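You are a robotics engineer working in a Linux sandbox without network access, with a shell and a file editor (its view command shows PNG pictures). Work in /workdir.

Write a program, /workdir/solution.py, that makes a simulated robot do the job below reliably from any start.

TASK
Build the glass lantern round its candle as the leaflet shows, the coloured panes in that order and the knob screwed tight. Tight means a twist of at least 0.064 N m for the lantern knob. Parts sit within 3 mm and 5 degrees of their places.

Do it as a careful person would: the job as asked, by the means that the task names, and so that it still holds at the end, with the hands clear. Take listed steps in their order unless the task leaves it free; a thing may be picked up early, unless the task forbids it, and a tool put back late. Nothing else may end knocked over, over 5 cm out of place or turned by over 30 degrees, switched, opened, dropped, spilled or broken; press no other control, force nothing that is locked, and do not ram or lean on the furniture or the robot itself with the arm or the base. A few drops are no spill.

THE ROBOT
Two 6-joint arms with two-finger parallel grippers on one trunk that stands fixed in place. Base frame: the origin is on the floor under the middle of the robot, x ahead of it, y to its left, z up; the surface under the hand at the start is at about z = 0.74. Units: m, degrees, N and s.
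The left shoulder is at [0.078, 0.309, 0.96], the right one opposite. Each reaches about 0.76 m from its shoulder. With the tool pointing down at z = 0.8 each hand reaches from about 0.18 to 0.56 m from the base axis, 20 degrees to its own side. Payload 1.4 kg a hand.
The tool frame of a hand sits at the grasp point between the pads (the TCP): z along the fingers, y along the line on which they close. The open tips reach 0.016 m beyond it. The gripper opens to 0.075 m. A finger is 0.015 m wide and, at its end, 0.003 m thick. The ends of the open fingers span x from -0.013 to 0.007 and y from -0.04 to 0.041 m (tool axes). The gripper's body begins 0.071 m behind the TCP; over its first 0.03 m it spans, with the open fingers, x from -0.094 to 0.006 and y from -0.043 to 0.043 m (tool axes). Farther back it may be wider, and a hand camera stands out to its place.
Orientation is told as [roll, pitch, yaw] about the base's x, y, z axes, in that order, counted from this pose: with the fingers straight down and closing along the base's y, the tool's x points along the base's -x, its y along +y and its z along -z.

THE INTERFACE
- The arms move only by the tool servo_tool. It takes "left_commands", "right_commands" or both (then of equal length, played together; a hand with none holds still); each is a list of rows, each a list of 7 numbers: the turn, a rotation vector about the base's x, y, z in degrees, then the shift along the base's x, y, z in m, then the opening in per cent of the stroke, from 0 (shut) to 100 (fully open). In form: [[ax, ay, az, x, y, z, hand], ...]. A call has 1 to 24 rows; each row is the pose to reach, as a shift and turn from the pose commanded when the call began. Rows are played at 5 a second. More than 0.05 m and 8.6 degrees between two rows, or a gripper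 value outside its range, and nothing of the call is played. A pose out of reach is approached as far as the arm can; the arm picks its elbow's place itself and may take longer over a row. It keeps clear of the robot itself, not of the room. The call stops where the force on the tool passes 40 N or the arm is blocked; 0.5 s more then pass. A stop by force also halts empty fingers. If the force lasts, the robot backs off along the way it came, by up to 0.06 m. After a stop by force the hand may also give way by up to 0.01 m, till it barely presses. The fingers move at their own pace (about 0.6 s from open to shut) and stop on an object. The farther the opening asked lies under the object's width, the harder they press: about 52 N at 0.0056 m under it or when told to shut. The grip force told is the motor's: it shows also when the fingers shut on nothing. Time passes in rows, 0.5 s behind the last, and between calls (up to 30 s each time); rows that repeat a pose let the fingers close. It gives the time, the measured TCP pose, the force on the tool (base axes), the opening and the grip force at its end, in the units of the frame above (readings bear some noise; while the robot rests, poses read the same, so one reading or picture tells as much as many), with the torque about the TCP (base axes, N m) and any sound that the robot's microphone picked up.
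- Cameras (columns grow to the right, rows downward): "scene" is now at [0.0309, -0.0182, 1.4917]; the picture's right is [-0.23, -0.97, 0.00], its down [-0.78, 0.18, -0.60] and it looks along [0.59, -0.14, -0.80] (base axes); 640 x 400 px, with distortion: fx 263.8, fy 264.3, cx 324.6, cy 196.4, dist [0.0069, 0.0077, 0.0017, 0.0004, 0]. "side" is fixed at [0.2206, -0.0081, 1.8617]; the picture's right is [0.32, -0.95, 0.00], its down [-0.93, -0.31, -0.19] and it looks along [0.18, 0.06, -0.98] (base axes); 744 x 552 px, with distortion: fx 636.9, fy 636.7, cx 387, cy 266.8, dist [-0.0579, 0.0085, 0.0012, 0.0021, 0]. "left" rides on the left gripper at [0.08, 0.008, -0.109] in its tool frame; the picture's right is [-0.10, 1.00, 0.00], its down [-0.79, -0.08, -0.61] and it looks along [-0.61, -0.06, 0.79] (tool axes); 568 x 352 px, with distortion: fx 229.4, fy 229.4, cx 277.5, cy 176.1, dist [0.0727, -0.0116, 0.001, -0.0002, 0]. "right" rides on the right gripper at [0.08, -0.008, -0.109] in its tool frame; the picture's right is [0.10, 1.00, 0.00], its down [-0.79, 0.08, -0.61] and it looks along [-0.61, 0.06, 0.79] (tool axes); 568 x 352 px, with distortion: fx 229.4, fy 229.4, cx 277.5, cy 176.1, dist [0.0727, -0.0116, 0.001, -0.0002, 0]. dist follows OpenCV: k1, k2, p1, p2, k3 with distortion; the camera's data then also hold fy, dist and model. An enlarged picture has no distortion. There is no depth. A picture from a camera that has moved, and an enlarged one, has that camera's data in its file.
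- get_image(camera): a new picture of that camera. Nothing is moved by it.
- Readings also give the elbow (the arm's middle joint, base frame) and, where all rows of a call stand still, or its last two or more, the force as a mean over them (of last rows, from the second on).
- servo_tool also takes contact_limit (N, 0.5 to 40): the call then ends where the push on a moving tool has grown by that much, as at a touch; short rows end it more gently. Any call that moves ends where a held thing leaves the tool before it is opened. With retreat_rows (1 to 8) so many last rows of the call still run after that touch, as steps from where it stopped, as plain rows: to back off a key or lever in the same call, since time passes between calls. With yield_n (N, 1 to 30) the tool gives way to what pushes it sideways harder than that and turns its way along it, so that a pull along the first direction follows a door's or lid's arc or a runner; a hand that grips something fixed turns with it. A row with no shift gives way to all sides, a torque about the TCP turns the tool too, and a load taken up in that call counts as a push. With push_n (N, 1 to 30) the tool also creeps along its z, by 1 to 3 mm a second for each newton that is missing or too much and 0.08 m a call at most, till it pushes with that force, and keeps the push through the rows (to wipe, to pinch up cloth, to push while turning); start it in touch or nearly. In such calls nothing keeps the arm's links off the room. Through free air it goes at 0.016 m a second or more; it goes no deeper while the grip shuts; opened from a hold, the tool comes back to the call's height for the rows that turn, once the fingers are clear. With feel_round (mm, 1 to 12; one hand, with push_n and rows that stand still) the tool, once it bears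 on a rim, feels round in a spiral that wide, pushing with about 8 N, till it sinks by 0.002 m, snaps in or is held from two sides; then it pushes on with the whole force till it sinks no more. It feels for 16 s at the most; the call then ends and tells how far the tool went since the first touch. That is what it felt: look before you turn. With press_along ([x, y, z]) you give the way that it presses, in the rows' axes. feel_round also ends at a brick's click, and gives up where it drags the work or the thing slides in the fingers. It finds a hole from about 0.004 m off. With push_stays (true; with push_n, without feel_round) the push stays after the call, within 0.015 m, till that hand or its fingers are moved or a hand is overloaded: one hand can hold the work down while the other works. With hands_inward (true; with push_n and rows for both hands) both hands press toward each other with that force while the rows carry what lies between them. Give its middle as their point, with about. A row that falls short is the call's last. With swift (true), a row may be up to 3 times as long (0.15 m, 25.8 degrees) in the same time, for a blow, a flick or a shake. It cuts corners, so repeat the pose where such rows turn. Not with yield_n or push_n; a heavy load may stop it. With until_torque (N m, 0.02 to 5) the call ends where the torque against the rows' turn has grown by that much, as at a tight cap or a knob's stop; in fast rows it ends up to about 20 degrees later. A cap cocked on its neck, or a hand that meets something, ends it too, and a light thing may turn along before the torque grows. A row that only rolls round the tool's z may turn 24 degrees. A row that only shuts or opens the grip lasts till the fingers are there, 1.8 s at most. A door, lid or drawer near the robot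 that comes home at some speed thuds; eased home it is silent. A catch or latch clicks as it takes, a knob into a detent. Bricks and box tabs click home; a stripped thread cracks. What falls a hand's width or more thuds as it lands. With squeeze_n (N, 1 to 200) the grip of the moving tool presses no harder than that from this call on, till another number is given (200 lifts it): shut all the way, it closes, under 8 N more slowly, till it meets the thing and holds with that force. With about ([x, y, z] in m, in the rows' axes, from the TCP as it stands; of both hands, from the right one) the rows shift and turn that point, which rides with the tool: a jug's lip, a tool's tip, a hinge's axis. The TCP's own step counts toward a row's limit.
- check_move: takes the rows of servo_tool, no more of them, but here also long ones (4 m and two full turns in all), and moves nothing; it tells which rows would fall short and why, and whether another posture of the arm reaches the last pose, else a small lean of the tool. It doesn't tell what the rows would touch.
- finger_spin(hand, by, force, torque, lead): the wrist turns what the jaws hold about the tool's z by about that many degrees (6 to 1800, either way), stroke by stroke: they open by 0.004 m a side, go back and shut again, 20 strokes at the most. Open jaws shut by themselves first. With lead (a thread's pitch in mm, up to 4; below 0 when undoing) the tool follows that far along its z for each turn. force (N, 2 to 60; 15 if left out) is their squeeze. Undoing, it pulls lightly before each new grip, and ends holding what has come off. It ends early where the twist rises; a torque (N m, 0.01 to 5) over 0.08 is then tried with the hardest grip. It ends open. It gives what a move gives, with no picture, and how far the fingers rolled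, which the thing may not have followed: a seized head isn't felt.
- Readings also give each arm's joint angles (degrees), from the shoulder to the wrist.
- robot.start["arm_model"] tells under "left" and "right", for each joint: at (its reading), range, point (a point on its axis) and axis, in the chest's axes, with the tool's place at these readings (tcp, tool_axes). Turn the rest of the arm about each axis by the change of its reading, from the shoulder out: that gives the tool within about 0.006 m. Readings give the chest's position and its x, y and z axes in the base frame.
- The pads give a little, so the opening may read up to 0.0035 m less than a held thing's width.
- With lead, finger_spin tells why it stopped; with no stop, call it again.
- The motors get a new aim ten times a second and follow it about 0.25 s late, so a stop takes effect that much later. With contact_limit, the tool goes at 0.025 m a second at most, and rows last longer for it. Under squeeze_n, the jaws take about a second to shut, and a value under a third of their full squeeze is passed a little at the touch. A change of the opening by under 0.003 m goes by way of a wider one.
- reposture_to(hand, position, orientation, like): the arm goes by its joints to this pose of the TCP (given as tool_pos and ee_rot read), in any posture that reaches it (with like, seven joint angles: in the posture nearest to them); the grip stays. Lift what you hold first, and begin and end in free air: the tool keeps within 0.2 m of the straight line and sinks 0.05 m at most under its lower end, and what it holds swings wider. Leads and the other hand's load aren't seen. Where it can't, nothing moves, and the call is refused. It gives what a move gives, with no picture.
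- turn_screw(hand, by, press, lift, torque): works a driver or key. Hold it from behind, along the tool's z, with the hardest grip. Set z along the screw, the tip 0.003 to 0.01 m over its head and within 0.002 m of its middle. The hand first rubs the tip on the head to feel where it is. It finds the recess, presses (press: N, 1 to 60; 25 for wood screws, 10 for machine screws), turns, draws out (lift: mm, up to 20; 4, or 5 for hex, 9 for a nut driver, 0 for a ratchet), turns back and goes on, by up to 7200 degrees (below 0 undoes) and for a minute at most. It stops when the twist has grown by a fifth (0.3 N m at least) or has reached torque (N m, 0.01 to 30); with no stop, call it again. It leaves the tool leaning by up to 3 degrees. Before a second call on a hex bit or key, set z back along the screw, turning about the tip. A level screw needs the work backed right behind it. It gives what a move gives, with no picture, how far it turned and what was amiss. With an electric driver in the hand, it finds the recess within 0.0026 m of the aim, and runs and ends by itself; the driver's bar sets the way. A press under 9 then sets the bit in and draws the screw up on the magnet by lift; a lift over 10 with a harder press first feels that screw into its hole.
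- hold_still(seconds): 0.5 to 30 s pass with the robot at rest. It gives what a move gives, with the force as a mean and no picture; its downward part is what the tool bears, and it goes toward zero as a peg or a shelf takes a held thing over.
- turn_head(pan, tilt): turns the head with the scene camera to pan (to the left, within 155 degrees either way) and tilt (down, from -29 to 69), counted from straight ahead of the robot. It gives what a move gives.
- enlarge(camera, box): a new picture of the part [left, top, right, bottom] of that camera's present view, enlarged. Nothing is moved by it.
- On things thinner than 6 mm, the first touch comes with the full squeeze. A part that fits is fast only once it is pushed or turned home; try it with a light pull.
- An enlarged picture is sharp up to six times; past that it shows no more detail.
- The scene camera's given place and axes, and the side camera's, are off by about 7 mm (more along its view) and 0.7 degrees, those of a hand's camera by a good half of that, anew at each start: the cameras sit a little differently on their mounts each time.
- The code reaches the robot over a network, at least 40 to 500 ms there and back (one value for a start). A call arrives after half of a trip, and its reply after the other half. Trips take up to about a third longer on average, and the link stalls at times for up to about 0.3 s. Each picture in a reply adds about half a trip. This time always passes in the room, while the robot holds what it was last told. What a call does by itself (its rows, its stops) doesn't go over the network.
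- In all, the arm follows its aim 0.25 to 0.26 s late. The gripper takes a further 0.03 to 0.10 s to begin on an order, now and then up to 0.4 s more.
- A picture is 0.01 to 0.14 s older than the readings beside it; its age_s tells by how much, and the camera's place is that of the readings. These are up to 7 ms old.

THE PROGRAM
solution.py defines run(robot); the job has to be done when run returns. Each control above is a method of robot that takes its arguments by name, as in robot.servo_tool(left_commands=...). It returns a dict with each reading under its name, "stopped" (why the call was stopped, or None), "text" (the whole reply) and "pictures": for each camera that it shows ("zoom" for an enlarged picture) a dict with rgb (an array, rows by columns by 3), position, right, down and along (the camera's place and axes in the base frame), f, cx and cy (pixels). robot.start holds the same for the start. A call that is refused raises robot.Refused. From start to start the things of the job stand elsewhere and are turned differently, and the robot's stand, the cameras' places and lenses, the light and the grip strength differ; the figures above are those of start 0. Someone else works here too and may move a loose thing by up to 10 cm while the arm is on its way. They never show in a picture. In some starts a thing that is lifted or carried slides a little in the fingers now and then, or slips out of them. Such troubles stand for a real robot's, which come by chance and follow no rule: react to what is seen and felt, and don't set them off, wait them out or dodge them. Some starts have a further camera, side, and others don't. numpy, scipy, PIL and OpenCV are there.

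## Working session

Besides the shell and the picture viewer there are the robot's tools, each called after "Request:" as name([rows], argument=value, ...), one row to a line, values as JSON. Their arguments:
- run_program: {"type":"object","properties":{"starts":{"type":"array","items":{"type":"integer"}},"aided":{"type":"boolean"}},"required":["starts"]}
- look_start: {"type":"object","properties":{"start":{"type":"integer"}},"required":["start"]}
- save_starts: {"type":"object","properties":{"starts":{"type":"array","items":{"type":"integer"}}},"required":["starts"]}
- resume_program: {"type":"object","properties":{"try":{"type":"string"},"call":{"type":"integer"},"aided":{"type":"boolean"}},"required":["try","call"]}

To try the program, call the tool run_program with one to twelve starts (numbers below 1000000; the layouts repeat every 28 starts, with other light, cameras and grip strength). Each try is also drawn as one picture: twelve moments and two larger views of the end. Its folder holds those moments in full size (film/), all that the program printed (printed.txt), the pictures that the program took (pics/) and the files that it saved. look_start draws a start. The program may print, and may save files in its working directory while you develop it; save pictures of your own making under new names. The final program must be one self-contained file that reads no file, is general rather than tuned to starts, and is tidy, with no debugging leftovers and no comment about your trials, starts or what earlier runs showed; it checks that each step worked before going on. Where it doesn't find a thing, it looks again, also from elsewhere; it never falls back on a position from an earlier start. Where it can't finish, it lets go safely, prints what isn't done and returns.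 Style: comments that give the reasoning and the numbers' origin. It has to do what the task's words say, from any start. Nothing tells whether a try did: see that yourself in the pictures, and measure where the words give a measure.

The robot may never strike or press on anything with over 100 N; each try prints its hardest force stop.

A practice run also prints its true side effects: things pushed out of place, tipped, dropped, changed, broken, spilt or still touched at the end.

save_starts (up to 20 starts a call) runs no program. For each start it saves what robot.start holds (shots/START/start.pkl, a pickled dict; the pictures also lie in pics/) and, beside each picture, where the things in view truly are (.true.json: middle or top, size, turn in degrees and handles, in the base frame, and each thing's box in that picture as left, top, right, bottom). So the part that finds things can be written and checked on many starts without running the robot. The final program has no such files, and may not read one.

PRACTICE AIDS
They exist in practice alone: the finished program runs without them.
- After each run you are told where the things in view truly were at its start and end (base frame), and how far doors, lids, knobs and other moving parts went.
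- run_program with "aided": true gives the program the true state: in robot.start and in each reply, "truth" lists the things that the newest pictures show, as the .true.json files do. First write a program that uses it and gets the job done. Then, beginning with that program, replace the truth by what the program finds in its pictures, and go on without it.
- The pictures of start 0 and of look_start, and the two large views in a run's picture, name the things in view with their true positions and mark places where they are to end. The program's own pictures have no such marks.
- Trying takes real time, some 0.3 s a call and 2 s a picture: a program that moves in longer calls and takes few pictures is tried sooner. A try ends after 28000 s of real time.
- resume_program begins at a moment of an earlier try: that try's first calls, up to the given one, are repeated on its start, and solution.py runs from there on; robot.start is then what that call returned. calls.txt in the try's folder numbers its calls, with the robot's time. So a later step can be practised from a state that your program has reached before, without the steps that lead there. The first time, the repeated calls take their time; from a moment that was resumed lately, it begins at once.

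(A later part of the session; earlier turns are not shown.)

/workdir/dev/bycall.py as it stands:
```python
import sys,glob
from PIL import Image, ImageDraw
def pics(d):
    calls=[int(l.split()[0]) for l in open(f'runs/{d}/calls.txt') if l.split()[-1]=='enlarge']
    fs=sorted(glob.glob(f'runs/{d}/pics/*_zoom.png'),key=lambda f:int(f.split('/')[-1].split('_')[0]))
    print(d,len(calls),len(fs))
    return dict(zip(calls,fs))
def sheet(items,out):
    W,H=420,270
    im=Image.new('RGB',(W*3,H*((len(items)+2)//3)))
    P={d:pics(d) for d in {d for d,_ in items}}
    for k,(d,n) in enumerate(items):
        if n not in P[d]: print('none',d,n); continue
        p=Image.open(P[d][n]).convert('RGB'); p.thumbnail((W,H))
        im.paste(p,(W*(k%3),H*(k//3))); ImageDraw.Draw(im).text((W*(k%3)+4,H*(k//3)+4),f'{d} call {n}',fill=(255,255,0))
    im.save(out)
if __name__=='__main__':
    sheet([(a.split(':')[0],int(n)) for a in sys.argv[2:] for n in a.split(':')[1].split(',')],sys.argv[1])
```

View /tmp/ends045.png

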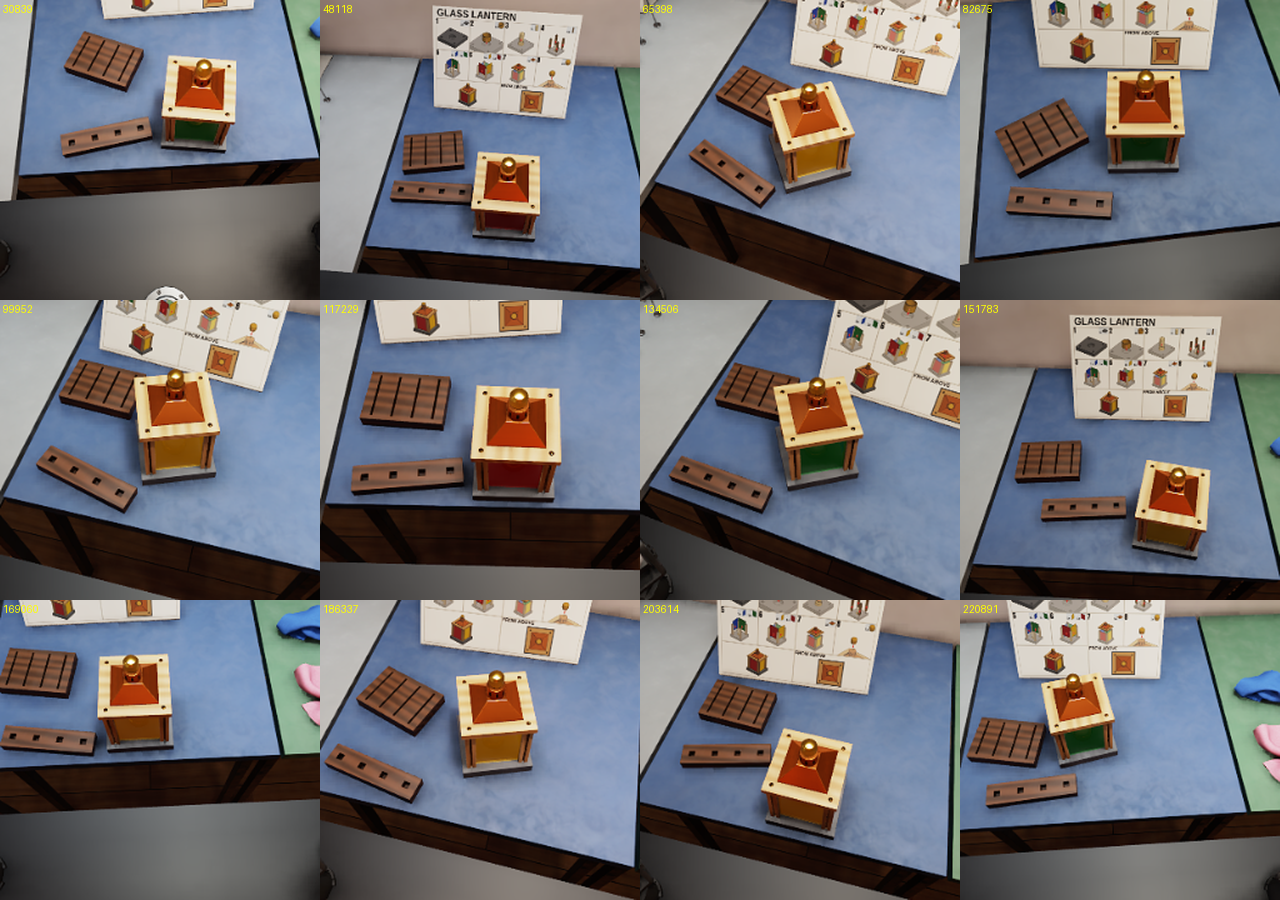

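```bash
cd /workdir && n=$(grep reposture runs/045_start30839/calls.txt | tail -1 | cut -d' ' -f1); L=$(awk -v n=$n '$1<n && $1>n-22 && $4=="enlarge"{print $1}' runs/045_start30839/calls.txt | head -9 | paste -sd,); awk -v n=$n '$1<=n && $1>n-22{printf "%s:%s ",$1,substr($4,1,3)}' runs/045_start30839/calls.txt; python3 dev/bycall.py /tmp/slips.png 045_start186337:45,52,53 045_start30839:$L; cat src/*.py | cmp - solution.py && echo "final build in place"; head -40 solution.py
```

```text
576:ser 577:ser 578:enl 579:enl 580:enl 581:ser 582:enl 583:ser 584:enl 585:ser 586:enl 587:ser 588:enl 589:ser 590:ser 591:ser 592:ser 593:enl 594:enl 595:enl 596:ser 597:rep 045_start30839 373 373
045_start186337 366 366
final build in place
"""Builds the glass lantern round its candle.

The leaflet's steps: cup, candle, four posts, the blue and green panes,
the yellow and red panes, roof, knob.

The parts fit to half a millimetre, while the arms are soft and their readings
are millimetres and degrees off. So no move is taken on trust:
- The outlines of the parts are fitted to enlarged pictures. One filter turns
  the fits into the parts' poses and into the robot's own errors.
- A part is brought over its sockets while both hands and the head watch it, and
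  is then lowered lightly. It counts as fitted only once it is seen to sit there.
- If the hands can't reach over all four sides of the base where it stands,
  the empty base is first slid to where they can.
- After any mishap the hands draw back, things are looked for anew, what has
  fallen is set upright, and the step is tried again, if need be with another grip.

Units are metres and radians, unless a comment says otherwise. A pose is a 4 x 4
matrix; a twist is a small turn (three numbers) followed by a shift (three more).
"""
from collections import Counter, namedtuple
from contextlib import contextmanager, suppress
from functools import lru_cache
from itertools import permutations, product

import cv2
import numpy as np
from scipy.sparse.csgraph import dijkstra
from scipy.spatial import KDTree
from scipy.spatial.transform import Rotation


# ---------------------------------------------------------------- geometry

MM = 1e-3
DEG = np.pi / 180
UP = np.array([0.0, 0.0, 1.0])
TABLE = 0.74    # defines height; what the real one differs by counts as the arms' error
norm = np.linalg.norm
inv = np.linalg.inv
```

View /tmp/slips.png

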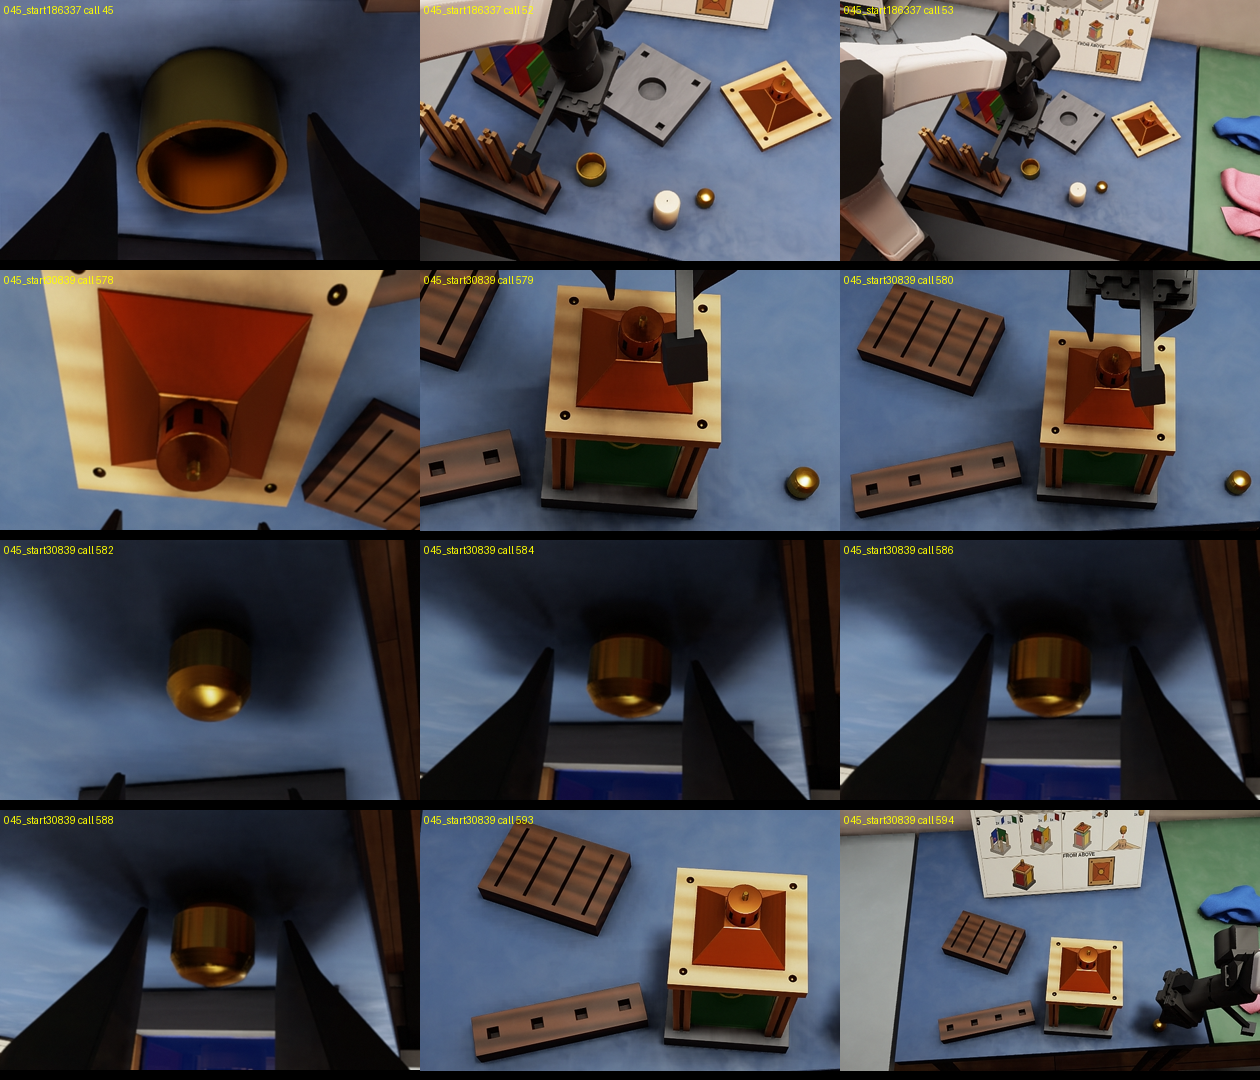

